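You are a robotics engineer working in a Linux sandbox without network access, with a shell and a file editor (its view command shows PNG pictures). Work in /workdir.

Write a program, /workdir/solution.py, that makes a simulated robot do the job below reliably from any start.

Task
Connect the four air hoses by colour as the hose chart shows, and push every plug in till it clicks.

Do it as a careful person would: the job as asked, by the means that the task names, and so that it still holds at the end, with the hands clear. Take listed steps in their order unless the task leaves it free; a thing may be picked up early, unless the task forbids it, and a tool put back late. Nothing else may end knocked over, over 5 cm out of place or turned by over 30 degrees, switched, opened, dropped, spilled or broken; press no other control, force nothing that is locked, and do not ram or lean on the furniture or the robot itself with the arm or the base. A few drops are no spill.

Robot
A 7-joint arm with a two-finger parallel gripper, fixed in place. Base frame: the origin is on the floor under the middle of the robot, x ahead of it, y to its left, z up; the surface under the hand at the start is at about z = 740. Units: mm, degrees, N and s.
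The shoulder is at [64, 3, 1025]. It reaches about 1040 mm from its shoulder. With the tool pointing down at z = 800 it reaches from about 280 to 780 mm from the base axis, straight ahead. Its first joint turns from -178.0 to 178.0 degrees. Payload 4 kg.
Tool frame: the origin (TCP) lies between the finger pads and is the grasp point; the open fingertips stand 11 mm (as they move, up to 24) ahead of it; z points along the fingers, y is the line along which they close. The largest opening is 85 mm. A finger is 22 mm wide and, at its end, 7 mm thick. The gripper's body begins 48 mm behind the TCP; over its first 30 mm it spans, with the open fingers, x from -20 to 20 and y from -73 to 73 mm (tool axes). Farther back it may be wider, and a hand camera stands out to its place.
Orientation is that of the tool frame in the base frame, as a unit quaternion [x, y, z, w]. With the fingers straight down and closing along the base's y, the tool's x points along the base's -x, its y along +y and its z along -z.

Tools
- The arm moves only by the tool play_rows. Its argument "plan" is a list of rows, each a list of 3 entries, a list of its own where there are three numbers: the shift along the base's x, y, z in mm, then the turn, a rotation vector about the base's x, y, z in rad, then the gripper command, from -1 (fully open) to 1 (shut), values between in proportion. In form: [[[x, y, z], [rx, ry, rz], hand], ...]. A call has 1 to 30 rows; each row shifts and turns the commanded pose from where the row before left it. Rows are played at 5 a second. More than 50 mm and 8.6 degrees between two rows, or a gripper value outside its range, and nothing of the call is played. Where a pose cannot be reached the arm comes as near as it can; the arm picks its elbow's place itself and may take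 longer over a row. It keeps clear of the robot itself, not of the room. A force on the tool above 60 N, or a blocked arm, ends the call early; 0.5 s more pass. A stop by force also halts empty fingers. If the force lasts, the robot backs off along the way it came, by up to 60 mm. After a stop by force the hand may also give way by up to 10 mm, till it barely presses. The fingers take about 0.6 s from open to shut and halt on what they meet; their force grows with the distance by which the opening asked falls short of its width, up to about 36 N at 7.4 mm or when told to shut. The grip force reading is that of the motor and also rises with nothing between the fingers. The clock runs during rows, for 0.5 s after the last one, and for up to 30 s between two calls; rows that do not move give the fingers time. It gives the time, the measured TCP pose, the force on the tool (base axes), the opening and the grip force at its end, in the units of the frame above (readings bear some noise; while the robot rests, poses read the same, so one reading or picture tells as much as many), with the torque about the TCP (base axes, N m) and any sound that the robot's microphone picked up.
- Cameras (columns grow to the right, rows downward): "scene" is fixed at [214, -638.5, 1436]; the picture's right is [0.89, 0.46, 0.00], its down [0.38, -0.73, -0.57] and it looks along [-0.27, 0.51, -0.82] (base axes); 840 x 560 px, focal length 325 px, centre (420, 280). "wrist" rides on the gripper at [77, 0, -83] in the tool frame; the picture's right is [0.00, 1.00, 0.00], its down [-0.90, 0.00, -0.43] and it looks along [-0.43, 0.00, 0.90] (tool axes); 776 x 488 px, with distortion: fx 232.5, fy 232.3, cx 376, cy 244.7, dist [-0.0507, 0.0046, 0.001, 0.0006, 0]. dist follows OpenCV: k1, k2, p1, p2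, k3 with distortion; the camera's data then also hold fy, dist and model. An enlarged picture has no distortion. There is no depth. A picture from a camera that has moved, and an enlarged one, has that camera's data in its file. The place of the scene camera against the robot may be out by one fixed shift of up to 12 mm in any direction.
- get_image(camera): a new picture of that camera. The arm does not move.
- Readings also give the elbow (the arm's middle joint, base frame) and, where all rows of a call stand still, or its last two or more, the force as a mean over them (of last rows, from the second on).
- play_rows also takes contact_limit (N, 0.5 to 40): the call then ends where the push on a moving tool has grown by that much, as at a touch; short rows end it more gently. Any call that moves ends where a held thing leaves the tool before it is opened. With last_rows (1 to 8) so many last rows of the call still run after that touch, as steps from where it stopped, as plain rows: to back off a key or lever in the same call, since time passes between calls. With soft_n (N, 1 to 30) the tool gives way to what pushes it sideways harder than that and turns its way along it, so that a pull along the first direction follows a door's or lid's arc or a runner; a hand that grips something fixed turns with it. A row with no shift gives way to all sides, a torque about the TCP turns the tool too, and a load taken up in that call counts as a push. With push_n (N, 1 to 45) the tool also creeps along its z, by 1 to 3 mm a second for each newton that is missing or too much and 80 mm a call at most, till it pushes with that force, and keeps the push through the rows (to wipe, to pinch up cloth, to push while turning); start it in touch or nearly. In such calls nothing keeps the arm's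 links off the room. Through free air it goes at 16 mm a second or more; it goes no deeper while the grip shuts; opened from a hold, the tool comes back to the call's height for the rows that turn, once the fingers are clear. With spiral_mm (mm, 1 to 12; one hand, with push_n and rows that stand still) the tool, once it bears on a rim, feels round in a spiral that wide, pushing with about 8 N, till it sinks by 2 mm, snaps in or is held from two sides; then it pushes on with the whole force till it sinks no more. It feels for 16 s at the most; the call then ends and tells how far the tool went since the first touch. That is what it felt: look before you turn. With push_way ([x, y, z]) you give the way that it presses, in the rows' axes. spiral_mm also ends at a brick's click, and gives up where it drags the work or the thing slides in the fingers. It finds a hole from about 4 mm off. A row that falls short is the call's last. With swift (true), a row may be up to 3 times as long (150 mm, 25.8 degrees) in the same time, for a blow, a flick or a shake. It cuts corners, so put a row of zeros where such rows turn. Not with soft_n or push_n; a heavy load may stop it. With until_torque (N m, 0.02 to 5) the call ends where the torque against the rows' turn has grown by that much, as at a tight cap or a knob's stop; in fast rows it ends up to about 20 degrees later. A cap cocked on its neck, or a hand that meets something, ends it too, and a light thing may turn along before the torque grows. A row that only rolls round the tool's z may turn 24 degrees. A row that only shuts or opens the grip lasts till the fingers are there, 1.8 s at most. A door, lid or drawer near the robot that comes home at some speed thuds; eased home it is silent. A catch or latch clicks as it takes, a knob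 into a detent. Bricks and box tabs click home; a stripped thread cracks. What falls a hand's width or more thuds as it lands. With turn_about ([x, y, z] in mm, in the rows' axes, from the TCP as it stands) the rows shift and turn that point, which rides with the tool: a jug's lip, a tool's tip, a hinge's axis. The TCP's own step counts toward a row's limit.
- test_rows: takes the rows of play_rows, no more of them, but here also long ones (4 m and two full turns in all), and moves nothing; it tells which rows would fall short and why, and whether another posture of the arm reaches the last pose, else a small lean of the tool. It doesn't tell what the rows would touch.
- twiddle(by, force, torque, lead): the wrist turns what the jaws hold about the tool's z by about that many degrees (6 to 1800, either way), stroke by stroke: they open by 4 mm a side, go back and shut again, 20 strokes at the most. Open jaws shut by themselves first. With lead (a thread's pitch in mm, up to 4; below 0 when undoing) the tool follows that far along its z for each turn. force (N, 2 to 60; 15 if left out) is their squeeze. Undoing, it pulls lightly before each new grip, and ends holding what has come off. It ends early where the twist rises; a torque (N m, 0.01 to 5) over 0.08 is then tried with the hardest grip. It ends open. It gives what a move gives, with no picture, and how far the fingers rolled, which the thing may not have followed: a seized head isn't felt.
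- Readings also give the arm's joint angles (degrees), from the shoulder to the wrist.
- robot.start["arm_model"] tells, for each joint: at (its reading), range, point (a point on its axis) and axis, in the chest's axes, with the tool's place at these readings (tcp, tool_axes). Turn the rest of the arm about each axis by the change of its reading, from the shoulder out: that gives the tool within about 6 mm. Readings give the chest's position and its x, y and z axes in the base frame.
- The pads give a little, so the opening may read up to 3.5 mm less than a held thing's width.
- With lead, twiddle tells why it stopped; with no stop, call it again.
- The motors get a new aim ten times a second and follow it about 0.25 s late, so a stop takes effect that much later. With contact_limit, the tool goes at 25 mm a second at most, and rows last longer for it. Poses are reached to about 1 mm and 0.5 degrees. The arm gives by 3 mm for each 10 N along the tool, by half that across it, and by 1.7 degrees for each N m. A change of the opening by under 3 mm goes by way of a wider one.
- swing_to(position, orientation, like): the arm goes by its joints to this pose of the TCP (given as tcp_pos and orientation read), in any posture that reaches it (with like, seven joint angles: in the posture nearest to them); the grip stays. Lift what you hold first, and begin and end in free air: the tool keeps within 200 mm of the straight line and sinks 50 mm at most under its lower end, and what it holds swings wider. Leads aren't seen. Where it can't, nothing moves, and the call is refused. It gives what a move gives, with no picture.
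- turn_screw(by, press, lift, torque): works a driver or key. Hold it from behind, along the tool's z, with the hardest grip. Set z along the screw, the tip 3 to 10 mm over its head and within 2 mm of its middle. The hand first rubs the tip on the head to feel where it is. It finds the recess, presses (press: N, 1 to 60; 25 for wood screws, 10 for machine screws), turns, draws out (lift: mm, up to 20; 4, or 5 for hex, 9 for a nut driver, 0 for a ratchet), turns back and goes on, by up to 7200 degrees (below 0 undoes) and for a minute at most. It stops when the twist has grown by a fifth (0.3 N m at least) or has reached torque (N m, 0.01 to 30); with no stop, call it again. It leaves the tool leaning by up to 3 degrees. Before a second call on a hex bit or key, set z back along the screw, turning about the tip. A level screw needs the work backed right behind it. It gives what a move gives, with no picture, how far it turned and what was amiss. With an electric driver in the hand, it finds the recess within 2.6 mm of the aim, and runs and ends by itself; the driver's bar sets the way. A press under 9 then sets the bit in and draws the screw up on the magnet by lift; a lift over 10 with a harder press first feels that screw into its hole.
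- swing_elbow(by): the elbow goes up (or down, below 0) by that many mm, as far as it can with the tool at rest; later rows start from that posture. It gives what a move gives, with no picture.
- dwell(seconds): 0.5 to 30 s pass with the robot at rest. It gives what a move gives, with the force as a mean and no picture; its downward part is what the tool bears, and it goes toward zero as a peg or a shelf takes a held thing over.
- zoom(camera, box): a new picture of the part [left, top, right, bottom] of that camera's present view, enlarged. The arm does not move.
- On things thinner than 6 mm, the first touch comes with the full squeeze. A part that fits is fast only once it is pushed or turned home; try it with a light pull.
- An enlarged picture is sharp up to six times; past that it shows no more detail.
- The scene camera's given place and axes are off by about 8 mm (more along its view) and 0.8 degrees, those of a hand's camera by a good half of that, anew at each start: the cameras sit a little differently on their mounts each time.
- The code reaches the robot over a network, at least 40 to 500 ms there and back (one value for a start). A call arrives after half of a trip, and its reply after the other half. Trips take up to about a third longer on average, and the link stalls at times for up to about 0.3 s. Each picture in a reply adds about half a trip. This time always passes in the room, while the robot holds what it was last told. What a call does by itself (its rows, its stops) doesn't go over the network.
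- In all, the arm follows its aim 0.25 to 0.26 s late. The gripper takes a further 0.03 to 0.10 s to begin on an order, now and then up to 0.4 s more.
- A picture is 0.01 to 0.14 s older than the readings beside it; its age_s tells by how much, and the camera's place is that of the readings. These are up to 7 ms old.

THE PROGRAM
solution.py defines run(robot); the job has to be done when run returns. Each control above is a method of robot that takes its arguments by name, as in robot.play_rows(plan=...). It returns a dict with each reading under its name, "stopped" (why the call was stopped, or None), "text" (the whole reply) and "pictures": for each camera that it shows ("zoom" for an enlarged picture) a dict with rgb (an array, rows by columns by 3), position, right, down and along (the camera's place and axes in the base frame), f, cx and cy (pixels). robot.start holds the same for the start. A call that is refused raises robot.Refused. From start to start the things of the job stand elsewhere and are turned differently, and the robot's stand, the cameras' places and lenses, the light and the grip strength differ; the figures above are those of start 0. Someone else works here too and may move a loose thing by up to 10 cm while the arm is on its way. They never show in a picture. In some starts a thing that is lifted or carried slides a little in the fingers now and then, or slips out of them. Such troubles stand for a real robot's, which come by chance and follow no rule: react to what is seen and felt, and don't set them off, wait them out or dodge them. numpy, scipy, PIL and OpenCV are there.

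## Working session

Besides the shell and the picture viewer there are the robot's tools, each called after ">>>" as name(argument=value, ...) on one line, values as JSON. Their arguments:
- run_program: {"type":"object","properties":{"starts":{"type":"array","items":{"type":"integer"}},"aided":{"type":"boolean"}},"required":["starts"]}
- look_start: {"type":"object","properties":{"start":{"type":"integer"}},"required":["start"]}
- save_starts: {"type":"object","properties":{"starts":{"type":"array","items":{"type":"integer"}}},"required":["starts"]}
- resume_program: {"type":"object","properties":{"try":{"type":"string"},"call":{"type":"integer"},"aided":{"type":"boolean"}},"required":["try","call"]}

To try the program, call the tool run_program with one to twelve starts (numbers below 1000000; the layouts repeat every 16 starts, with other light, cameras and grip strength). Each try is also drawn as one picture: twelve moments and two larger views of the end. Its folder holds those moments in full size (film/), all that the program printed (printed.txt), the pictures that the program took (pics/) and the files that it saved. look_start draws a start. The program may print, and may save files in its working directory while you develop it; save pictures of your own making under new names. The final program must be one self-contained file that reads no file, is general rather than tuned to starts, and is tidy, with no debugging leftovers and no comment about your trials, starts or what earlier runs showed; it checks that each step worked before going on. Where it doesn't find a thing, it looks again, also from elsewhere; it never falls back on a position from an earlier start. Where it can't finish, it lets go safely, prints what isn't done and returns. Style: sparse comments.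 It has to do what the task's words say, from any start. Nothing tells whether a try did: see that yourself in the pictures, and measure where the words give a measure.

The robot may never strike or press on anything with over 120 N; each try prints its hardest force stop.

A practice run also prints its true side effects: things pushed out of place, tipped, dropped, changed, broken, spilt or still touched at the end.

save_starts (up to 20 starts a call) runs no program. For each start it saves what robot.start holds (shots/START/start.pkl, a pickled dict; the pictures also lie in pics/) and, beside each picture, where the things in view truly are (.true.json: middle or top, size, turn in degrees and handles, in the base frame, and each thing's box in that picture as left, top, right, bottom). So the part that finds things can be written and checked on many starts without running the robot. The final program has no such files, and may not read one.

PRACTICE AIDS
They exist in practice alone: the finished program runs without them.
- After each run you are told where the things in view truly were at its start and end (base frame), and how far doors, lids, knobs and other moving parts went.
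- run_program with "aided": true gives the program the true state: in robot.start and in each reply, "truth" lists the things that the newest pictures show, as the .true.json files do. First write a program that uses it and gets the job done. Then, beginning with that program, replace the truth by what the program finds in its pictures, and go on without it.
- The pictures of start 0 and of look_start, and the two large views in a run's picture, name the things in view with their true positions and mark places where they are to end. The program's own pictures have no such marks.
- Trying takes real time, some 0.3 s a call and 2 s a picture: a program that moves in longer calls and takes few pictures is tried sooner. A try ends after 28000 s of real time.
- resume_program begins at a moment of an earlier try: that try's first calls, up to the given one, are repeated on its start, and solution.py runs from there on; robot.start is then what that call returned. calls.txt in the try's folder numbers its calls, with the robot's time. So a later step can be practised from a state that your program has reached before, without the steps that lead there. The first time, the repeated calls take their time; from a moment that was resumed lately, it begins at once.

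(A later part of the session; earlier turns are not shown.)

```bash
cd /workdir && ls && wc -l src/*.py && cat src/a_core.py
```

```text
dev
pics
runs
shots
solution.py
src
start0
  375 src/a_core.py
  244 src/b_move.py
  324 src/c_survey.py
  223 src/d_sight.py
  198 src/e_plan.py
  257 src/f_work.py
 1621 total
"""Connect four air hoses as the hose chart shows and click every plug home."""
import functools
import itertools
from collections import namedtuple

import cv2
import numpy as np
from PIL import Image, ImageDraw, ImageFont
from scipy import ndimage
from scipy.optimize import least_squares, linear_sum_assignment
from scipy.sparse.csgraph import connected_components
from scipy.spatial import cKDTree
from scipy.spatial.transform import Rotation as Rot

UP = np.array([0., 0., 1.])
COLOURS = ("red", "green", "blue", "black")
VALVE, GRIPPER, CYLINDER = "1234", "AB", "CD"

# Sizes of the parts in mm. A plug's place is the middle of its hexagon.
TABLE_GUESS = 740.
PORT_HEIGHT, BLOCK_HEIGHT, PORT_PITCH, LABEL_OFFSET = 56.5, 42.5, 60., 25.
HEX_FLAT, HEX_CORNER, HEX_HALF = 7., 8.08, 12.
NOSE_RADIUS, NOSE_END, FERRULE_RADIUS, FERRULE_END = 4., 24., 4.5, -22.
CHART_WIDTH, CHART_HEIGHT, CHART_LEAN = 420., 305., np.radians(29)
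CHART_CIRCLES = np.array([[x, 214.] for x in (-102, -34, 34, 102)]
                         + [[x, 74.] for x in (-142, -74, 68, 136)])
# Boxes round the middle of a block's ports: left, right, front, back, height.
BLOCK_BOXES = {
    VALVE: [(-119, 119, -36, 22, 43), (-112, 112, 20, 52, 40), (-146, 146, -35, 28, 5)],
    GRIPPER: [(-55, 55, -41, 20, 43), (-42, 42, -88, -40, 34), (-71, 71, -35, 27, 5)],
    CYLINDER: [(-47, 47, -34, 20, 43), (46, 77, -12, 8, 32), (-47, 47, -46, 38, 5)],
}
FINGER_TIP, FINGER_HALF = 24., 11.
CAMERA = np.array([77., 0., -83.])
CAMERA_AXES = np.array([[0, -0.903, -0.429], [1, 0, 0], [0, -0.429, 0.903]])
CAMERA_AIM = np.array([-0.32, 0., 0.947])
SEATED, HOVER, TETHER, HELD = 12., 22., 340., 11.5
SURE, LIKELY = 0.6, 0.5

Pose = namedtuple("Pose", "p R")
Plug = namedtuple("Plug", "centre axis roll score free", defaults=(0., 0., UP))
Way = namedtuple("Way", "cost poses postures rising")
Move = namedtuple("Move", "cost plug hold opening way port")


class Trouble(Exception):
    """A step did not work out."""


def unit(v):
    v = np.asarray(v, float)
    return v / np.sqrt((v * v).sum(-1, keepdims=True) + 1e-18)


def dist(a, b):
    return np.linalg.norm(np.subtract(a, b), axis=-1)


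def flat(v):
    return np.asarray(v, float) * [1, 1, 0]


def heading(deg):
    a = np.radians(deg)
    return np.stack([np.cos(a), np.sin(a), np.zeros_like(a)], -1)


def bearing(v):
    return np.degrees(np.arctan2(v[..., 1], v[..., 0]))


def wrap(deg):
    return (deg + 180) % 360 - 180


def angle_between(a, b):
    return np.degrees(np.arccos(np.clip(np.sum(unit(a) * unit(b), -1), -1, 1)))


def ramp(x, low, high):
    return np.clip((x - low) / (high - low), 0, 1)


def frame(z, x):
    z = unit(z)
    x = unit(x - z * (z @ x))
    return np.column_stack([x, np.cross(z, x), z])


def aimed(yaw, tilt):
    """Axes whose z leans by `tilt` from straight down towards the heading `yaw`; y is level."""
    s, c = np.sin(np.radians(tilt)), np.cos(np.radians(tilt))
    return frame(heading(yaw) * s - UP * c, heading(yaw) * c + UP * s)


def aim_of(R):
    yaw = bearing(np.cross(UP, R[:, 1]))
    return yaw, np.degrees(np.arctan2(R[:, 2] @ heading(yaw), -R[2, 2]))


def turn(axis, deg):
    return Rot.from_rotvec(unit(axis) * np.radians(deg)).as_matrix()


def plane_turn(angle, i, j):
    m = np.zeros(np.shape(angle) + (3, 3))
    m[..., 3 - i - j, 3 - i - j] = 1
    m[..., i, i] = m[..., j, j] = np.cos(angle)
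    m[..., j, i], m[..., i, j] = np.sin(angle), -np.sin(angle)
    return m


def rz(angle):
    return plane_turn(angle, 0, 1)


def ry(angle):
    return plane_turn(angle, 2, 0)


def rotation_between(Ra, Rb):
    return Rot.from_matrix(Rb @ Ra.T).as_rotvec()


def between(a, b, step=35., degrees=10.):
    """Poses on the straight way from a (left out) to b."""
    w = rotation_between(a.R, b.R)
    n = int(max(dist(a.p, b.p) / step, np.degrees(np.linalg.norm(w)) / degrees)) + 1
    return [Pose(a.p + (b.p - a.p) * t, Rot.from_rotvec(w * t).as_matrix() @ a.R)
            for t in np.arange(1, n + 1) / n]


def steps(length, step=40.):
    n = int(length / step) + 1
    return np.arange(1, n + 1) / n


def shifted(pose, by):
    return Pose(pose.p + by, pose.R)


def sample(image, uv):
    uv = np.clip(uv, -1e4, 1e4).astype(np.float32)
    return cv2.remap(image, uv[..., 0], uv[..., 1], cv2.INTER_LINEAR)


def grid(origin, right, up, half_w, half_h, step):
    """Points of a plane, laid out as a picture."""
    a = np.arange(-half_w, half_w + step / 2, step)[None, :, None]
    b = np.arange(half_h, -half_h - step / 2, -step)[:, None, None]
    return origin + a * right + b * up


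class View:
    """A picture with its camera; `mount` corrects how the camera sits on the hand."""

    def __init__(self, picture, hand=None, mount=np.zeros(6)):
        self.picture, self.hand, self.rgb = picture, hand, picture["rgb"]
        axes = np.column_stack([picture[k] for k in ("right", "down", "along")])
        self.pos = picture["position"] + axes @ mount[:3]
        self.axes = axes @ Rot.from_rotvec(mount[3:]).as_matrix()
        self.f = np.array([picture["f"], picture.get("fy", picture["f"])])
        self.centre = np.array([picture["cx"], picture["cy"]])
        self.dist = picture.get("dist")

    def remounted(self, mount):
        return View(self.picture, self.hand, mount)

    def depth(self, points):
        return (points - self.pos) @ self.axes[:, 2]

    def scale(self, points):
        return self.f[0] / np.maximum(self.depth(points), 1)

    def project(self, points):
        c = (points - self.pos) @ self.axes
        xy = c[..., :2] / np.maximum(c[..., 2:], 1e-3)
        if self.dist is not None:
            k1, k2, p1, p2, k3 = self.dist
            x, y = xy[..., 0], xy[..., 1]
            r = np.minimum(x * x + y * y, 9)
            xy = np.stack([x * k + 2 * p1 * x * y + p2 * (r + 2 * x * x),
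                           y * k + 2 * p2 * x * y + p1 * (r + 2 * y * y)], -1)
        return xy * self.f + self.centre

    def rays(self, uv):
        xy = (uv - self.centre) / self.f
        if self.dist is not None and len(xy):
            xy = cv2.undistortPoints(xy[:, None], np.eye(3), np.array(self.dist))[:, 0]
        return unit(np.column_stack([xy, np.ones(len(xy))]) @ self.axes.T)

    def cut(self, points):
        return sample(self.rgb, self.project(points))

    def unhidden(self, boxes=()):
        """Mask of the pixels that neither the hand nor the given boxes cover."""
        mask = np.ones(self.rgb.shape[:2], np.uint8)
        c = (self.hand[:, :3] - self.pos) @ self.axes
        balls = self.hand[(c[:, 2] > self.hand[:, 3]) & (c[:, 2] > 0.4 * np.linalg.norm(c, axis=1))]
        for uv, r in zip(self.project(balls[:, :3]), self.scale(balls[:, :3]) * balls[:, 3]):
            cv2.circle(mask, (int(uv[0]), int(uv[1])), int(1.15 * r + 1 + self.f[0] / 80), 0, -1)
        for centre, axes, half in boxes:
            points = centre + (np.array(list(itertools.product(np.linspace(-1, 1, 7), repeat=3))) * (half + 2)) @ axes.T
            points = points[self.depth(points) > 0.35 * dist(points, self.pos)]
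            if len(points):
                cv2.fillConvexPoly(mask, cv2.convexHull(self.project(points).astype(np.int32)), 0)
        return mask

    def sees(self, points, boxes=()):
        ahead = self.depth(points) > 0.35 * dist(points, self.pos)
        return (sample(self.unhidden(boxes), self.project(points)) > 0) & ahead


class Arm:
    """The arm as shoulder, elbow and wrist; exact enough to choose postures."""

    SWIVELS = np.arange(-90, 91, 10.)

    def __init__(self, start):
        model = start["arm_model"]
        points = np.array(model["point"]) + start["chest position"]
        self.shoulder = np.array([points[0, 0], points[0, 1], points[1, 2]])
        self.upper, self.fore = dist(points[3], points[1]), dist(points[5], points[3])
        self.hand = dist(model["tcp"], model["point"][5])
        self.low, self.high = np.array(model["range"]).T
        self.low[3] = 16

    def forward(self, q):
        q = np.radians(q)
        a = rz(q[..., 0]) @ ry(q[..., 1])
        b = a @ rz(-q[..., 2]) @ ry(q[..., 3])
        c = b @ rz(-q[..., 4]) @ ry(q[..., 5]) @ rz(np.pi - q[..., 6])
        elbow = self.shoulder + self.upper * a[..., 2]
        wrist = elbow + self.fore * b[..., 2]
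        return Pose(wrist + self.hand * c[..., 2], c), elbow, wrist

    def inverse(self, pose):
        """Postures that reach the pose, and how awkward each is."""
        d = pose.p - self.hand * pose.R[:, 2] - self.shoulder
        span = np.linalg.norm(d)
        bend = (span ** 2 - self.upper ** 2 - self.fore ** 2) / (2 * self.upper * self.fore)
        if abs(bend) >= 1:
            return np.zeros((0, 7)), np.zeros(0)
        d = d / span
        side = unit(np.cross(UP, d))
        swivel = np.radians(self.SWIVELS)[:, None]
        out = np.cos(swivel) * np.cross(d, side) + np.sin(swivel) * side
        c = (span ** 2 + self.upper ** 2 - self.fore ** 2) / (2 * span * self.upper)
        u = c * d + np.sqrt(1 - c * c) * out
        q1, q2 = np.arctan2(u[:, 1], u[:, 0]), np.arccos(u[:, 2])
        a = rz(q1) @ ry(q2)
        f = np.einsum("nij,ni->nj", a, span * d - self.upper * u)
        q3, q4 = -np.arctan2(f[:, 1], f[:, 0]), np.full(len(u), np.arccos(bend))
        m = (a @ rz(-q3) @ ry(q4)).transpose(0, 2, 1) @ pose.R
        q5, q6 = -np.arctan2(m[:, 1, 2], m[:, 0, 2]), np.arccos(np.clip(m[:, 2, 2], -1, 1))
        q7 = np.pi - np.arctan2(m[:, 2, 1], -m[:, 2, 0])
        q = np.degrees(np.column_stack([q1, q2, q3, q4, q5, q6, q7]))
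        q = wrap(np.vstack([q, q * [1, 1, 1, 1, 1, -1, 1] + [0, 0, 0, 0, 180, 0, 180]]))
        slack = np.minimum(q - self.low, self.high - q).min(1)
        cost = ((np.tile(self.SWIVELS, 2) / 55) ** 2 + 2 * ramp(slack, 22, 5)
                + 2 * ramp(abs(q[:, 5]), 25, 5) + 2 * ramp(abs(q[:, 2]), 90, 130))
        return q[slack > 5], cost[slack > 5]

    def reachable(self, pose):
        """The pose, moved in or out if the wrist would be too far or too near."""
        d = pose.p - self.hand * pose.R[:, 2] - self.shoulder
        span = np.clip(np.linalg.norm(d), 285, self.upper + self.fore - 18)
        return shifted(pose, unit(flat(d)) * np.sqrt(max(span ** 2 - d[2] ** 2, 0)) - flat(d))

    def links(self, q):
        _, elbow, wrist = self.forward(q)
        parts = [self.shoulder + (elbow - self.shoulder) * t for t in (0.7, 1)]
        parts += [elbow + (wrist - elbow) * t for t in (0.25, 0.5, 0.75)]
        centres = np.stack(parts, -2)
        return np.concatenate([centres, np.full(centres.shape[:-1] + (1,), 58.)], -1)


N_TIPS = 24


@functools.lru_cache(64)
def hand_model(width):
    """Spheres (x, y, z, radius) in the tool frame; the first N_TIPS are the pads."""
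    y = width / 2
    balls = [(x, s * (y + 3.5), z, 3.5)
             for s in (-1, 1) for x in (-7.5, 0, 7.5) for z in (20.5, 12, 3, -7)]
    for s in (-1, 1):
        balls += [(0, s * (y + 8), 6, 8), (0, s * (y + 10), -6, 10), (0, s * (y + 8), -24, 18),
                  (0, s * (y + 24), -24, 14), (0, s * (0.55 * y + 40), -44, 16),
                  (0, s * (0.25 * y + 51), -66, 16), (0, s * 24, -46, 19), (0, s * 26, -78, 22),
                  (-42, s * 12, -95, 15), (-42, s * 12, -112, 15),
                  (81, s * 9, -96, 19), (61, s * 30, -153, 19)]
    balls += [(0, 0, -66, 21), (52, 0, -113, 9), (61, 0, -153, 19), (0, 0, -122, 40),
              (0, 0, -165, 41), (0, 0, -210, 41), (0, 0, -255, 46), (0, 0, -310, 54)]
    return np.array(balls, float)


def plug_model(centre, axis):
    return np.array([[*(centre + s * axis), r]
                     for s, r in ((20, 4.5), (7, 8.3), (0, 8.3), (-7, 8.3), (-18, 5))])


def placed(balls, pose):
    centres = np.einsum("...ij,nj->...ni", pose.R, balls[:, :3]) + pose.p[..., None, :]
    return np.concatenate([centres, np.broadcast_to(balls[:, 3:], centres.shape[:-1] + (1,))], -1)


def stacked(poses):
    return Pose(np.array([q.p for q in poses]), np.array([q.R for q in poses]))


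class World:
    """What is known of the bench, for keeping clear of it."""

    def __init__(self, shoulder):
        self.shoulder, self.table = shoulder, TABLE_GUESS
        self.ports, self.seated, self.traces, self.boxes, self.chart_boxes = {}, {}, {}, [], []
        self.chart = self.middle = self.right = self.back = self.hoses = None

    def set_ports(self, ports, back):
        self.ports = ports
        self.middle = np.mean(list(ports.values()), 0)
        self.table = self.middle[2] - PORT_HEIGHT
        self.back, self.right = back, np.cross(back, UP)
        self.boxes = []
        for names, boxes in BLOCK_BOXES.items():
            row = np.array([ports[n] for n in names])
            right = unit(flat(row[-1] - row[0]))
            axes = frame(UP, right * np.sign(right @ self.right))
            foot = row.mean(0) - PORT_HEIGHT * UP
            for x0, x1, y0, y1, h in boxes:
                self.boxes.append((foot + axes @ [(x0 + x1) / 2, (y0 + y1) / 2, h / 2], axes,
                                   np.array([x1 - x0, y1 - y0, h]) / 2))

    def set_chart(self, chart):
        self.chart = foot, right, up = chart
        self.chart_boxes = [
            (foot + up * CHART_HEIGHT / 2, frame(up, right), np.array([CHART_WIDTH / 2 + 8, 9, CHART_HEIGHT / 2 + 8])),
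            (foot + np.cross(UP, right) * 115 + UP * 30, frame(UP, right), np.array([CHART_WIDTH / 2 + 8, 85, 30]))]

    def gap(self, balls, table=True, skip=None):
        """Distance of each sphere from the hard things, but for the port `skip`."""
        p = balls[..., :3].reshape(-1, 3)
        posts = np.array([[*self.shoulder + 60 * UP, 70]] + [
            [*top[:2], top[2] + 40 * (name in self.seated), 9.5] for name, top in self.ports.items() if name != skip])
        out = np.hypot(p[:, :1] - posts[:, 0], p[:, 1:2] - posts[:, 1]) - posts[:, 3]
        d = np.hypot(np.maximum(out, 0), np.maximum(p[:, 2:] - posts[:, 2], 0)).min(1)
        if self.boxes:
            centres, axes, halves = (np.array(v) for v in zip(*self.boxes, *self.chart_boxes))
            e = abs((p - centres[:, None]) @ axes) - halves[:, None]
            outside = np.maximum(e, 0)
            inside = np.minimum(np.maximum(np.maximum(e[..., 0], e[..., 1]), e[..., 2]), 0)
            d = np.minimum(d, (np.sqrt(np.einsum("bni,bni->bn", outside, outside)) + inside).min(0))
        if table:
            d = np.minimum(d, p[:, 2] - self.table)
        return d.reshape(balls.shape[:-1]) - balls[..., 3]

    def hose_gap(self, balls):
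        if self.hoses is None:
            return np.full(balls.shape[:-1], 1e3)
        return np.minimum(self.hoses.query(balls[..., :3], distance_upper_bound=120)[0], 120) - balls[..., 3]

    def mind_hoses(self, but=None, without=None):
        """Choose the traced hoses to keep clear of: all but one colour, or all but one plug."""
        points = np.vstack([np.zeros((0, 3))] + [p for c, p in self.traces.items() if c != but])
        if without is not None:
            along = np.clip((points - without.centre) @ without.axis, -17, 17)
            points = points[dist(points, without.centre + along[:, None] * without.axis) > 12]
        self.hoses = cKDTree(points) if len(points) else None

    def top_near(self, place, reach):
        """The height of the highest hose or block within reach of a place."""
        points = np.vstack([self.middle] + list(self.traces.values()))
        return max(points[dist(flat(points), flat(place)) < reach, 2].max(initial=0), self.middle[2] + 35)
```

```bash
cd /workdir && cat src/b_move.py
```

```text
class Mover:
    """Moves the arm, works the fingers and takes pictures."""

    def __init__(self, robot):
        self.robot, self.start, self.state = robot, robot.start, robot.start
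        self.arm = Arm(robot.start)
        self.world = World(self.arm.shoulder)
        self.opening = robot.start["width"]
        self.mount = np.zeros(6)
        self.sounds = []

    @property
    def pose(self):
        return Pose(np.array(self.state["tcp_pos"]), Rot.from_quat(self.state["orientation"]).as_matrix())

    @property
    def joints(self):
        return np.array(self.state["joint angles"])

    @property
    def width(self):
        return self.state["width"]

    def call(self, control, **arguments):
        try:
            reply = getattr(self.robot, control)(**arguments)
        except self.robot.Refused as refusal:
            trace(control, arguments, {"refused": refusal})  # dbg
            raise Trouble(f"{control} was refused: {refusal}") from None
        if "heard" in reply:
            self.sounds.append(str(reply["heard"]))
        if "tcp_pos" in reply:
            self.state = reply
        trace(control, arguments, reply)  # dbg
        return reply

    def row(self, shift=(0, 0, 0), rotation=(0, 0, 0)):
        return [[float(v) for v in shift], [float(v) for v in rotation],
                float(np.clip(1 - 2 * self.opening / 85, -1, 1))]

    def grip(self, opening):
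        self.opening = opening
        self.call("play_rows", plan=[self.row()] * 2)

    def glide(self, poses, limit=None, step=40.):
        """Go straight from pose to pose; false if something stopped the arm."""
        rows, last = [], self.pose
        for goal in poses:
            for pose in between(last, goal, step, 7.):
                rows.append(self.row(pose.p - last.p, rotation_between(last.R, pose.R)))
                last = pose
        options = {} if limit is None else {"contact_limit": limit}
        for i in range(0, len(rows), 30):
            reply = self.call("play_rows", plan=rows[i:i + 30], **options)
            if reply["stopped"] or "out of reach" in reply["text"]:
                return False
        return True

    def trim(self, pose, tolerance):
        for _ in range(2):
            if dist(self.pose.p, pose.p) > tolerance:
                self.glide([pose], 4)

    def settle(self, pose):
        """Make up the last few millimetres to a pose; the joints do that more exactly than rows."""
        self.trim(pose, 4)
        if 0.5 < dist(self.pose.p, pose.p) < 6:
            self.swing(pose, self.joints)

    def swing(self, pose, q):
        reply = self.call("swing_to", position=[float(v) for v in pose.p], like=[float(v) for v in q],
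                          orientation=[float(v) for v in Rot.from_matrix(pose.R).as_quat()])
        if reply["stopped"]:
            raise Trouble(f"the arm was stopped: {reply['stopped']}")

    def postures(self, pose):
        q, cost = self.arm.inverse(pose)
        if len(q):
            links = self.arm.links(q)
            keep = self.world.gap(links).min(1) > 15
            keep &= (links[:, 1, :3] - self.arm.shoulder) @ unit(flat(pose.p - self.arm.shoulder)) > -60
            q, cost = q[keep], cost[keep]
        return q, cost

    def track(self, poses, start, pull=1.):
        """The cheapest smooth run of postures along the poses, with its cost; None if there is none."""
        layers, total = [], None
        for pose in poses:
            q, cost = self.postures(pose)
            if not len(q):
                return None
            if total is None:
                total, parent = cost + pull * abs(q - start).max(1) / 60, None
            else:
                change = q[:, None] - layers[-1][0]
                steps = total + (change ** 2).sum(2) / 1500 + 1e4 * (abs(change).max(2) > 38)
                total, parent = steps.min(1) + cost * 4 / len(poses), steps.argmin(1)
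            layers.append((q, parent))
            if total.min() >= 1e4:
                return None
        i, run = total.argmin(), []
        for q, parent in reversed(layers):
            run.append(q[i])
            i = None if parent is None else parent[i]
        return run[::-1], total.min()

    def follow(self, poses, run, limit, trail=None):
        """Glide along tracked poses, putting the elbow back where it strays from the plan."""
        for i in range(0, len(poses), 4):
            j = min(i + 4, len(poses))
            if not self.glide(poses[i:j], limit):
                passed = i + int(np.argmin([dist(self.pose.p, pose.p) for pose in poses[i:j]]))
                if trail is not None:
                    trail += poses[i:passed]
                return False
            if trail is not None:
                trail += poses[i:j]
            if j < len(poses) and abs(self.joints - run[j - 1]).max() > 25:
                if self.swing_margin(self.joints, run[j - 1], hoses=False) > 0:
                    self.swing(poses[j - 1], run[j - 1])
        return True

    def retrace(self, poses):
        run = self.track(poses, self.joints, 6)
        return self.follow(poses, run[0], 5) if run else self.glide(poses, 5)

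    def swing_margin(self, a, b, hoses=True):
        """How much room is to spare when the joints go evenly from a to b."""
        q = np.linspace(a, b, int(abs(b - a).max() / 3) + 2)
        pose = self.arm.forward(q)[0]
        hand = placed(hand_model(self.width), pose)
        balls = np.concatenate([hand, self.arm.links(q)], 1)
        room = self.world.gap(balls).min(1)
        if hoses:
            room = np.minimum(room, self.world.hose_gap(balls).min(1) + 8)
        if self.world.chart is None:
            room = np.minimum(room, (hand[..., 2] - hand[..., 3]).min(1) - self.world.table - 245)
        moved = np.minimum(dist(pose.p, pose.p[0]), dist(pose.p, pose.p[-1]))
        need = np.minimum(min(room[0], room[-1]) - 4 + 0.15 * moved, 28)
        return (room - need).min()

    def route(self, goal, q):
        """Postures by way of which the arm gets to q through free air."""
        def raised(pose, near, height):
            if height == 0:
                return [near]
            for inward in (0, 70, 140):
                pull = unit(flat(self.arm.shoulder - pose.p))
                options, cost = self.postures(shifted(pose, UP * height + pull * inward))
                if len(options):
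                    return [near, options[(abs(options - near).max(1) / 25 + cost).argmin()]]
            return None

        best, heights = None, (0, 70, 150, 260)
        for h0, h1 in sorted(itertools.product(heights, heights), key=sum):
            out, back = raised(self.pose, self.joints, h0), raised(goal, q, h1)
            if out is None or back is None:
                continue
            way = out + back[::-1]
            legs = list(zip(way, way[1:]))
            margin = min(self.swing_margin(a, b) for a, b in legs)
            if margin > 0:
                return way
            if min(self.swing_margin(a, b, hoses=False) for a, b in legs) > 0:
                if best is None or margin > best[0]:
                    best = margin, way
        if best is None:
            raise Trouble("no free way for the arm")
        return best[1]

    def travel(self, goal, q):
        way = self.route(goal, q)
        stops = []
        for a, b in zip(way, way[1:]):
            stops += list(np.linspace(a, b, int(abs(b - a).max() / 75) + 2)[1:])
        for stop in stops[:-1]:
            self.swing(self.arm.forward(stop)[0], stop)
        self.swing(goal, q)

    def go_to_any(self, choices):
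        """Travel to the handiest of the (pose, cost) choices that has room."""
        ranked = []
        for pose, extra in choices:
            q, cost = self.postures(pose)
            if not len(q):
                continue
            hand = placed(hand_model(self.width), pose)
            if self.world.gap(hand).min() < 35 or self.world.hose_gap(hand).min() < 25:
                continue
            cost = cost + extra + abs(q - self.joints).max(1) / 45
            ranked.append((cost.min(), pose, q[cost.argmin()]))
        for _, pose, q in sorted(ranked, key=lambda r: r[0])[:8]:
            try:
                return self.travel(pose, q)
            except Trouble as trouble:
                note("travel:", trouble)  # dbg
                continue
        raise Trouble("no free place to look from")

    def look_at(self, target, distances, way=-UP, facing=None, floor=0., show=None):
        """Put the camera where it sees the target along `way`, the fingers above `floor`.

        It is turned so that the hand hides few of the points `show`.
        """
        choices = []
        for k, distance in enumerate(distances):
            for lean, side in [(0, 0)] + [(12, s) for s in range(0, 360, 90)]:
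                sight = turn(heading(side), lean) @ unit(way)
                eye = target - sight * distance
                for yaw in range(0, 360, 20):
                    R = frame(sight, heading(yaw)) @ frame(CAMERA_AIM, np.array([1., 0, 0])).T
                    pose = Pose(eye - R @ CAMERA, R)
                    wrong = 0 if facing is None else abs(wrap(yaw - facing)) / 12
                    if pose.p[2] < floor or wrong >= 4:
                        continue
                    if show is not None:
                        x, y, z = ((show - eye) @ R @ CAMERA_AXES).T
                        hidden = (y > 0.06 * z + 0.75 * np.maximum(abs(x) - 0.3 * z, 0)) | (abs(y) > 0.9 * z)
                        wrong += 8 * np.mean(hidden | (abs(x) > 1.35 * z))
                    choices.append((pose, 1.5 * k + lean / 10 + wrong))
        self.go_to_any(choices)

    def view(self, reply):
        picture = next(iter(reply["pictures"].values()))
        return View(picture, placed(hand_model(self.width), self.pose), self.mount)

    def picture(self):
        return self.view(self.call("get_image", camera="wrist"))

    def zoom(self, points, margin):
        """An enlarged picture of the points with `margin` mm round them."""
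        start = Pose(np.array(self.start["tcp_pos"]), Rot.from_quat(self.start["orientation"]).as_matrix())
        points = np.atleast_2d(points)
        then = (points - self.pose.p) @ self.pose.R @ start.R.T + start.p
        lens = View(self.start["pictures"]["wrist"], None, self.mount)
        uv, pad = lens.project(then), margin * lens.scale(then)[:, None]
        size = np.array(lens.rgb.shape[1::-1])
        low, high = np.clip((uv - pad).min(0), 0, size), np.clip((uv + pad).max(0), 0, size)
        half = size / 2 * np.clip(((high - low) / size).max(), 1 / 6.5, 1)
        middle = np.clip((low + high) / 2, half, size - half)
        box = [int(v) for v in np.r_[middle - half, middle + half]]
        return self.view(self.call("zoom", camera="wrist", box=box))
```

```bash
cd /workdir && cat src/e_plan.py
```

```text
def holding(lean, flip=1, back=0.):
    """A plug in the tool frame: its middle and axes (free side, across, nose).

    With `lean` 0 the fingers come square to its axis; with 55 they come from over its tail.
    `flip` says on which side the camera is.
    """
    s, c = np.sin(np.radians(lean)), np.cos(np.radians(lean))
    nose, free = np.array([flip * c, 0, s]), np.array([flip * s, 0, -c])
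    depth = FINGER_TIP * c + FINGER_HALF * abs(s) - 6
    return Pose((16 * s + back) * nose - depth * free, frame(nose, free))


def tool_for(hold, centre, axes):
    R = axes @ hold.R.T
    return Pose(centre - R @ hold.p, R)


def axes_of(plug):
    return frame(plug.axis, plug.free)


class Planner:
    """Chooses grips and ways; costs are about 1 for each thing that is a bit awkward."""

    GRIPS = [(lean, flip) for lean in (55, 45, 35, 22, 10) for flip in (1, -1)]
    LOOSE_GRIPS = [(lean, flip) for lean in (50, 30, 0, -25, -45) for flip in (1, -1)]

    def __init__(self, mover):
        self.mover, self.world, self.failed = mover, mover.world, []

    def crowding(self, balls):
        """How deep the spheres press into hoses."""
        depth = np.maximum(6 - self.world.hose_gap(balls), 0)
        return np.sqrt(depth.max()) * 0.5 + depth.max(-1).mean() / 12

    def awkwardness(self, *poses):
        return np.mean([self.mover.postures(pose)[1].min(initial=np.inf) for pose in poses])

    def pick_cost(self, hold, opening, centre, axes):
        world, pose = self.world, tool_for(hold, centre, axes)
        way = placed(hand_model(opening), pose) + np.outer([0, 15, 35, 70], [0, 0, 1, 0])[:, None]
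        slack = max(HEX_FLAT + 1 - world.gap(np.r_[centre, 0], table=False), 0)
        room, height = world.gap(way, table=False) + slack, way[..., 2] - way[..., 3] - world.table
        pads, rest = room[:, :N_TIPS].min(), min(room[:, N_TIPS:].min(), height[:, N_TIPS:].min())
        if pads < 0.5 or rest < 2.5 or height.min() < -1.5:
            return np.inf
        closing = np.array([placed(hand_model(w)[:N_TIPS], pose) for w in np.linspace(8, opening, 4)])
        pinch = 7 * ramp(world.hose_gap(closing).min(), 4, 1)
        tight = 2 * ramp(pads, 4, 0.5) + 2 * ramp(rest, 8, 2.5)
        return pinch + tight + self.crowding(way[:, N_TIPS:]) + self.awkwardness(pose, shifted(pose, 30 * UP))

    def picks(self, plug, grips):
        """(cost, hold, opening) for each of the grips in which the plug can be taken."""
        self.world.mind_hoses(without=plug)
        found = {}
        for grip in grips:
            options = [(self.pick_cost(holding(*grip, back), opening, plug.centre, axes_of(plug))
                        + abs(back) / 4 + (28 - opening) / 6, holding(*grip, back), opening)
                       for back, opening in ((0, 28), (0, 22), (6, 28), (6, 22), (-4, 28))]
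            cost, hold, opening = min(options, key=lambda o: o[0])
            cost += sum(1 + 3 * (angle_between(nose, hold.R[:, 2]) < 15)
                        for centre, nose in self.failed if dist(centre, plug.centre) < 15)
            if np.isfinite(cost):
                found[grip] = cost, hold, opening
        return found

    def seat(self, hold, name, yaw):
        return tool_for(hold, self.world.ports[name] + SEATED * UP, aimed(yaw, 0))

    def seat_cost(self, hold, name, yaw):
        pose = self.seat(hold, name, yaw)
        way = [shifted(pose, by) for by in (0, 25 * UP, 55 * UP, -20 * pose.R[:, 2], -40 * pose.R[:, 2])]
        hand = placed(hand_model(26), stacked(way))
        room = self.world.gap(hand, skip=name).min()
        if room < 6:
            return np.inf
        return 2 * ramp(room, 13, 6) + self.crowding(hand) + self.awkwardness(way[0], way[2], way[4])

    def seats(self, colour, name, grip):
        """(cost, yaw) of the ways to put a plug, held in this grip, into a port."""
        self.world.mind_hoses(but=colour)
        costs = [(self.seat_cost(holding(*grip), name, yaw) + (55 - grip[0]) / 30, yaw)
                 for yaw in np.arange(0, 360, 10.)]
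        return sorted(c for c in costs if np.isfinite(c[0]))

    def way_up(self, pose, height, upright, first=30 * UP):
        """Poses that lead out by `first` and up to a height, with the tool turning upright or not."""
        (yaw, tilt), low = aim_of(pose.R), pose.p + first
        rise = max(height - low[2], 10)
        return [Pose(low, pose.R)] + [
            self.mover.arm.reachable(Pose(low + UP * rise * t, aimed(yaw, tilt * (1 - upright * t))))
            for t in steps(max(rise, 3 * abs(tilt) * upright))]

    def way_across(self, a, b, swing):
        (yaw, tilt), end_tilt = aim_of(a.R), aim_of(b.R)[1]
        return [self.mover.arm.reachable(Pose(a.p + (b.p - a.p) * t, aimed(yaw + swing * t, tilt + (end_tilt - tilt) * t)))
                for t in steps(max(dist(a.p, b.p), 3 * (abs(swing) + abs(end_tilt - tilt))))]

    def carry(self, colour, hold, start, end, in_hand=False):
        """The best Way for a held plug between two poses of the tool, or None."""
        world, best = self.world, None
        world.mind_hoses(but=colour)
        anchors = np.array([world.ports[n] + 35 * UP for n, c in world.seated.items() if c == colour])
        model = np.vstack([hand_model(16), plug_model(hold.p, hold.R[:, 2])])
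        short = wrap(aim_of(end.R)[0] - aim_of(start.R)[0])
        swings = [short] + [short - 360 * np.sign(short)] * int(abs(short) > 100)
        variants = [(rise / 150 + abs(swing) / 120 + 0.1 * (1 - a + b), rise, swing, a, b) for rise, swing, a, b
                    in itertools.product((100, 135, 175, 220), swings, (1, 0), (0, 1))]
        for cost, rise, swing, upright_a, upright_b in sorted(variants):
            if best and cost + 1 > best.cost:
                break
            up = self.way_up(start, world.middle[2] + rise, upright_a)
            down = self.way_up(end, world.middle[2] + rise, upright_b)[::-1]
            poses = up + self.way_across(up[-1], down[0], swing) + down[1:]
            balls = placed(model, stacked(poses))
            room = world.gap(balls).min(1)
            if (room < np.minimum(12, min(room[0], room[-1]) - 1)).any():
                continue
            if len(anchors):
                stretch = dist(balls[:, -1, :3], anchors[0])
                if stretch.max() > max(TETHER, stretch[0] + 8):
                    continue
            cost += 2 * self.crowding(balls[len(up) - 1:-1] + [0, 0, 0, 8]) + ramp(room[1:-1].min(), 30, 12)
            run = self.mover.track([start, *poses, end], self.mover.joints, 6 if in_hand else 0.3)
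            if run and (best is None or cost + run[1] / 4 < best.cost):
                best = Way(cost + run[1] / 4, poses + [end], run[0][1:], len(up))
        return best

    def best_move(self, colour, options):
        """Of the (cost, plug, hold, opening, end pose, port) options, the best with a way between."""
        best = None
        for cost, plug, hold, opening, end, name in sorted(options, key=lambda o: o[0])[:30]:
            if best and cost + 1.2 > best.cost:
                break
            way = self.carry(colour, hold, tool_for(hold, plug.centre, axes_of(plug)), end)
            if way and (best is None or cost + way.cost < best.cost):
                best = Move(cost + way.cost, plug, hold, opening, way, name)
        return best

    def direct(self, colour, plugs, seats):
        """The best way to take one of the plugs and put it straight into a port, or None."""
        options = []
        for plug in plugs:
            for grip, (cost, hold, opening) in self.picks(plug, self.GRIPS).items():
                for name in seats:
                    far = dist(plug.centre, self.world.ports[name]) / 100
                    ranked = sorted((more + abs(wrap(yaw - bearing(plug.axis))) / 120, yaw)
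                                    for more, yaw in seats[name][grip])
                    for more, yaw in ranked[:9:2]:
                        hover = shifted(self.seat(hold, name, yaw), HOVER * UP)
                        options.append((cost + more + far, plug, hold, opening, hover, name))
        return self.best_move(colour, options)

    def resting_places(self, colour, near, yaw, seats):
        """(cost, centre, yaw) of places beside the blocks from which a plug goes easily into a port."""
        world, places = self.world, []
        world.mind_hoses(but=colour)
        anchors = [world.ports[n] for n, c in world.seated.items() if c == colour]
        for u, v, way in itertools.product((-350, -300, -250, -210, 210, 250, 300, 350),
                                           (-130, -80, -30, 20, 70), np.arange(0, 360, 30.)):
            centre = flat(world.middle) + world.right * u + world.back * v + UP * (world.table + HEX_FLAT)
            around = np.array([[*(centre + s * heading(way)), 0] for s in (-60, -30, 0, 30)])
            cost = dist(centre, near) / 120 + 3 * ramp(world.hose_gap(around).min(), 35, 10)
            for anchor in anchors:
                cost += angle_between(heading(way), flat(centre - anchor)) / 40 + ramp(dist(centre, anchor), 220, 100)
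                cost += 99 * (dist(centre, anchor) > TETHER - 25)
            cost += abs(wrap(way - yaw)) / (200 if anchors else 60)
            if cost < 99 and world.gap(around, table=False).min() > 25:
                places.append((cost, centre, way))
        ease = {grip: min([s[grip][0][0] for s in seats.values() if s[grip]], default=np.inf) for grip in self.GRIPS}
        grips, rated = sorted((g for g in ease if np.isfinite(ease[g])), key=ease.get)[:5], []
        for cost, centre, way in sorted(places, key=lambda p: p[0]):
            if len(rated) >= 25:
                break
            later = min([ease[grip] + max(self.pick_cost(holding(*grip), 28, centre, aimed(way + off, 90))
                                          for off in (-12, 12)) for grip in grips], default=np.inf)
            if np.isfinite(later):
                rated.append((cost + later, centre, way))
        return sorted(rated, key=lambda p: p[0])

    def lay_options(self, colour, plug, hold, opening, places):
        self.world.mind_hoses(but=colour)
        for cost, centre, yaw in places:
            cost += self.pick_cost(hold, 26, centre, aimed(yaw, 90))
            if np.isfinite(cost):
                yield cost, plug, hold, opening, tool_for(hold, centre + 10 * UP, aimed(yaw, 90)), None

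    def shift(self, colour, plugs, seats):
        """The best way to lay one of the plugs where it is easier to take, or None."""
        options = []
        for plug in plugs:
            places = self.resting_places(colour, plug.centre, bearing(plug.axis), seats)[:8]
            for grip, (cost, hold, opening) in self.picks(plug, self.LOOSE_GRIPS).items():
                options += [(cost + abs(grip[0]) / 60 + option[0], *option[1:])
                            for option in self.lay_options(colour, plug, hold, opening, places)]
        return self.best_move(colour, options)
```

```bash
cd /workdir && cat src/f_work.py
```

```text
class Worker:
    """Does the job, plug by plug."""

    def __init__(self, robot):
        self.mover = Mover(robot)
        self.world = self.mover.world
        self.planner = Planner(self.mover)
        self.links, self.last_seen, self.shifts = {}, {}, 0

    def free_ports(self, colour):
        return [name for name in self.links[colour] if name not in self.world.seated]

    def look_over(self, place, k):
        """Go to the k-th of three places from which to see `place` and the ports."""
        world = self.world
        aim = flat(0.65 * place + 0.35 * world.middle) + UP * (world.table + 30)
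        out = world.right * (1 if (place - world.middle) @ world.right > 0 else -1)
        way = -UP + (-0.2 * out, 0.15 * out + 0.3 * world.back, 0.15 * out - 0.25 * world.back)[k]
        show = [place] * 4 + [place + 70 * heading(a) for a in (0., 90., 180., 270.)]
        show += [world.ports[name] + 30 * UP for name in "14AD"]
        self.mover.look_at(aim, (350, 390, 440), way, None, world.top_near(aim, 500) + 60, np.array(show))
        return self.mover.picture()

    def spots(self, view, colour, place, on_blocks=False):
        """Likely loose plugs in a view, the best first."""
        found = plug_spots(view, colour, self.world, colour == "black" and not on_blocks)
        tops = [self.world.ports[n] + UP * h for n in self.world.seated for h in (5, 20, 35)]
        found = [s for s in found if all(angle_between(s.centre - view.pos, t - view.pos) > 1.6 for t in tops)]
        return sorted(found, key=lambda s: dist(s.centre, place) / 1200 - s.score)

    def inspect(self, colour, place, thorough):
        """Trace the hoses round a place from three sides; returns the loose plugs of one colour."""
        world, wanted = self.world, len(self.free_ports(colour))
        for _ in range(2):
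            views = [self.look_over(place, 0)]
            spots = self.spots(views[0], colour, place, thorough)
            spots = [s for s in spots if s.score > (0.33 if thorough else 0.48)][:wanted + (3 if thorough else 1)]
            if not spots:
                return []
            if thorough or dist(spots[0].centre, place) < 120:
                break
            place = spots[0].centre
        close = [(spot, []) for spot in spots if dist(spot.centre, place) < 330]
        for k in range(3):
            if k:
                views.append(self.look_over(place, k))
            for spot, zooms in close:
                ray = unit(views[0].pos - spot.centre)
                zooms.append(self.mover.zoom(np.array([spot.centre, spot.centre + 60 * ray]), 42))
        world.traces = {c: trace_hose(views, c, world) for c in COLOURS}
        plugs = [fit_plug(zooms, spot, colour, world) for spot, zooms in close]
        note("inspect", colour, [(p.centre.round(1).tolist(), np.round([bearing(p.axis), np.degrees(np.arcsin(p.axis[2]))]).tolist(), round(float(p.score), 2)) for p in plugs], {c: (len(p), int(p[:, 2].max(initial=0))) for c, p in world.traces.items()})  # dbg
        keep("inspect", dict(colour=colour, place=place, views=[(v.picture, v.hand) for v in views], close=[(tuple(s), [(v.picture, v.hand) for v in z]) for s, z in close], seated=world.seated, joints=self.mover.joints))  # dbg
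        for other in COLOURS:
            if other != colour and self.free_ports(other):
                seen = [s for s in self.spots(views[0], other, place) if s.score > 0.7][:2]
                if seen:
                    self.last_seen[other] = seen[0].centre
                    ends = [s.centre + t * s.axis for s in seen for t in (-21, -16, 16, 21)]
                    world.traces[other] = np.vstack([world.traces[other], ends])
        world.mind_hoses()
        found = []
        for plug in sorted(plugs, key=lambda p: -p.score):
            loose = all(dist(plug.centre, world.ports[n] + SEATED * UP) > 12 for n in world.seated)
            if plug.score > LIKELY and loose and all(dist(plug.centre, p.centre) > 12 for p in found):
                found.append(plug)
        return found[:wanted]

    def find(self, colour):
        world = self.world
        places = [self.last_seen[colour]] if colour in self.last_seen else []
        places += [flat(world.middle) + UP * world.table + world.right * u + world.back * v
                   for u, v in ((-240, 0), (240, 0), (0, -60), (0, 90), (-380, 0), (380, 0))]
        for thorough, place in itertools.product((False, True), places):
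            plugs = self.inspect(colour, place, thorough)
            if plugs:
                self.last_seen[colour] = np.mean([p.centre for p in plugs], 0)
                return plugs
        raise Trouble(f"no loose {colour} plug was found")

    def take(self, colour, move):
        """Grip the plug; returns how it sits in the hand."""
        mover, plug, way = self.mover, move.plug, move.way
        mover.grip(move.opening)
        self.world.mind_hoses()
        down, postures = way.poses[:way.rising][::-1], way.postures[:way.rising][::-1]
        mover.travel(down[0], postures[0])
        if not mover.follow(down[1:], postures[1:], 4):
            raise Trouble("the hand met something on its way down")
        view = mover.zoom(plug.centre, 40)
        keep("near", dict(colour=colour, plug=tuple(plug), view=(view.picture, view.hand)))  # dbg
        seen = match_plug([Patch(view, plug.centre, colour)], plug, (3, 3, 0, 6, 0))
        moved = seen.centre - plug.centre
        note("near", moved @ axes_of(plug), angle_between(seen.axis, plug.axis), seen.score)  # dbg
        if seen.score < LIKELY - 0.05 or np.linalg.norm(moved) > 10:
            raise Trouble(f"the {colour} plug is no longer where it was")
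        # From low behind, the camera tells little about the place along the plug.
        if abs(unit(view.pos - plug.centre) @ plug.axis) > 0.75:
            seen = seen._replace(centre=seen.centre - plug.axis * (moved @ plug.axis))
        pose = tool_for(move.hold, seen.centre, axes_of(seen))
        mover.glide([shifted(pose, 14 * UP)], 4)
        mover.trim(shifted(pose, 14 * UP), 1.3)
        mover.glide([pose], 3, 3.)
        note("down", mover.pose.p - pose.p, mover.state["stopped"])  # dbg
        if not mover.state["stopped"] and mover.pose.p[2] > pose.p[2] + 0.8:
            mover.glide([pose], 3, 1.)
        if mover.pose.p[2] > pose.p[2] + 2.2:
            raise Trouble("the fingers met something beside the plug")
        middle = (seen.centre - mover.pose.p) @ mover.pose.R * [1, 0, 1]
        nose = seen.axis @ mover.pose.R * [1, 0, 1]
        mover.grip(0)
        note("width", mover.width, mover.state["contact_force"])  # dbg
        if not HELD < mover.width < 17.3:
            raise Trouble(f"the fingers did not close on the {colour} plug alone")
        return Pose(middle, frame(nose, move.hold.R[:, 0]))

    def bring(self, way, trail):
        """Carry the held plug along a way, noting the poses passed in `trail`."""
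        mover = self.mover
        for _ in range(3):
            done = len(trail) - 1
            arrived = mover.follow(way.poses[done:], way.postures[done:], 4, trail)
            note("carried", arrived, mover.width, mover.state["stopped"], mover.state["contact_force"])  # dbg
            if mover.width < HELD:
                raise Trouble("the plug slipped in the fingers")
            if arrived:
                return
            if np.linalg.norm(mover.state["contact_force"]) > 3:
                break
        raise Trouble("the plug was held up on its way")

    def clicked(self, since):
        events = [s for s in self.mover.sounds[since:] if "snap" in s or "click" in s or "pop" in s]
        return bool(events) and "pop" not in events[-1]

    def push(self, force, **options):
        self.mover.call("play_rows", plan=[self.mover.row()] * 8, push_n=force, push_way=[0, 0, -1], **options)

    def insert(self, colour, hold, name, yaw):
        mover = self.mover
        for spiral in (5, 7, 9):
            seat = self.planner.seat(hold, name, yaw)
            hover = shifted(seat, HOVER * UP)
            mover.settle(hover)
            view = mover.zoom(np.array([self.world.ports[name], self.world.ports[name] + 50 * UP]), 22)  # dbg
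            keep("hover", dict(colour=colour, hold=tuple(hold), pose=tuple(mover.pose), name=name, width=mover.width, view=(view.picture, view.hand)))  # dbg
            note("hover", mover.pose.p - hover.p)  # dbg
            since = len(mover.sounds)
            mover.glide([shifted(seat, 4 * UP)], 4, 2.)
            note("touch", (mover.pose.p - seat.p) @ aimed(yaw, 0), mover.state["contact_force"])  # dbg
            self.push(14, spiral_mm=spiral)
            note("pushed", (mover.pose.p - seat.p) @ aimed(yaw, 0), mover.state["contact_force"], mover.sounds[since:], mover.state["stopped"], mover.width)  # dbg
            if not self.clicked(since) and mover.width > HELD and abs(mover.pose.p[2] - seat.p[2]) < 7:
                self.push(20)
                note("pushed more", (mover.pose.p - seat.p) @ aimed(yaw, 0), mover.state["contact_force"], mover.sounds[since:])  # dbg
            if self.clicked(since):
                self.world.seated[name] = colour
                return
            mover.glide([shifted(mover.pose, UP * (hover.p[2] - mover.pose.p[2]))], 15, 5.)
            if mover.width < HELD:
                break
        raise Trouble(f"the {colour} plug did not click into port {name}")

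    def lay(self, pose):
        """Lower the held plug from just above the table till it lies."""
        self.mover.glide([shifted(pose, -10.5 * UP)], 2.5, 2.)

    def withdraw(self, from_port):
        """Let go and get the hand out into free air."""
        mover = self.mover
        mover.grip(26)
        pose, best = mover.pose, None
        firsts = [-d * pose.R[:, 2] for d in (40, 25)] if from_port else [30 * UP]
        for k, (first, upright) in enumerate(itertools.product(firsts, (0, 1))):
            poses = self.planner.way_up(pose, self.world.top_near(pose.p, 250) + 50, upright, first)
            room = self.world.gap(placed(hand_model(26), stacked(poses))).min()
            run = mover.track(poses, mover.joints, 6)
            if run and room > 1 and (best is None or run[1] + k < best[0]):
                best = run[1] + k, poses, run[0]
        if best is None or not mover.follow(best[1], best[2], 5):
            note("withdraw trouble", best is None, mover.state["stopped"])  # dbg
            mover.glide([shifted(mover.pose, 40 * UP)], 5)

    def choose(self, colour, plugs):
        planner = self.planner
        seats = {name: {grip: planner.seats(colour, name, grip) for grip in planner.GRIPS}
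                 for name in self.free_ports(colour)}
        move = planner.direct(colour, plugs, seats)
        if move is None or move.cost > 8 + 3 * self.shifts:
            other = planner.shift(colour, plugs, seats)
            note("direct", move and move.cost, "shift", other and other.cost)  # dbg
            if other and (move is None or other.cost + 1 + 3 * self.shifts < move.cost):
                return other
        if move is None:
            raise Trouble(f"the {colour} plug cannot be reached")
        return move

    def connect_one(self, colour):
        snapshot(self)  # dbg
        mover = self.mover
        move = self.choose(colour, self.find(colour))
        end = move.way.poses[-1]
        yaw = aim_of(end.R @ move.hold.R)[0]
        note("PLAN", colour, move.port, "cost", move.cost, "lean", round(np.degrees(np.arcsin(move.hold.R[2, 2]))), "flip", np.sign(move.hold.R[0, 2]), "open", move.opening, "yaw", wrap(yaw - bearing(self.world.right)), move.plug.centre, end.p)  # dbg
        trail, at_port = [], False
        try:
            hold = self.take(colour, move)
            trail.append(shifted(mover.pose, 10 * UP))
            self.bring(move.way, trail)
            if move.port:
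                self.insert(colour, hold, move.port, yaw)
                self.shifts, at_port = 0, True
            else:
                self.lay(end)
                self.last_seen[colour] = end.p
                self.shifts += 1
        except Trouble:
            self.planner.failed.append((move.plug.centre, move.hold.R[:, 2]))
            if trail and mover.width > 2.5 and mover.retrace(trail[::-1]):
                self.lay(trail[0])
            raise
        finally:
            self.withdraw(at_port)

    def check_ports(self):
        """Look at the ports from two sides."""
        world, mover, views = self.world, self.mover, []
        for way in (0.45 * world.back + 0.3 * world.right, 0.45 * world.back - 0.45 * world.right):
            ports = np.array(list(world.ports.values()))
            mover.look_at(world.middle, (280, 330, 380), way - UP, None, world.top_near(world.middle, 400) + 50, ports)
            views.append([mover.zoom(np.array([world.ports[n] + 15 * UP for n in row]), 35) for row in (VALVE, GRIPPER + CYLINDER)])
        keep("final", dict(seated=world.seated, views=[[(v.picture, v.hand) for v in vs] for vs in views]))  # dbg

    def work(self):
        self.mover.grip(28)
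        self.links = survey(self.mover)
        keep("world", dict(ports=self.world.ports, back=self.world.back, chart=self.world.chart, mount=self.mover.mount, links=self.links))  # dbg
        self.connect_all()

    def connect_all(self):
        for colour in COLOURS:
            for _ in range(6):
                if self.free_ports(colour):
                    try:
                        self.connect_one(colour)
                    except Trouble as trouble:
                        note("TROUBLE", trouble)  # dbg
                        continue
        self.check_ports()


def run(robot):
    worker = Worker(robot)
    worker.work()
    print(sorted(worker.world.seated))
```

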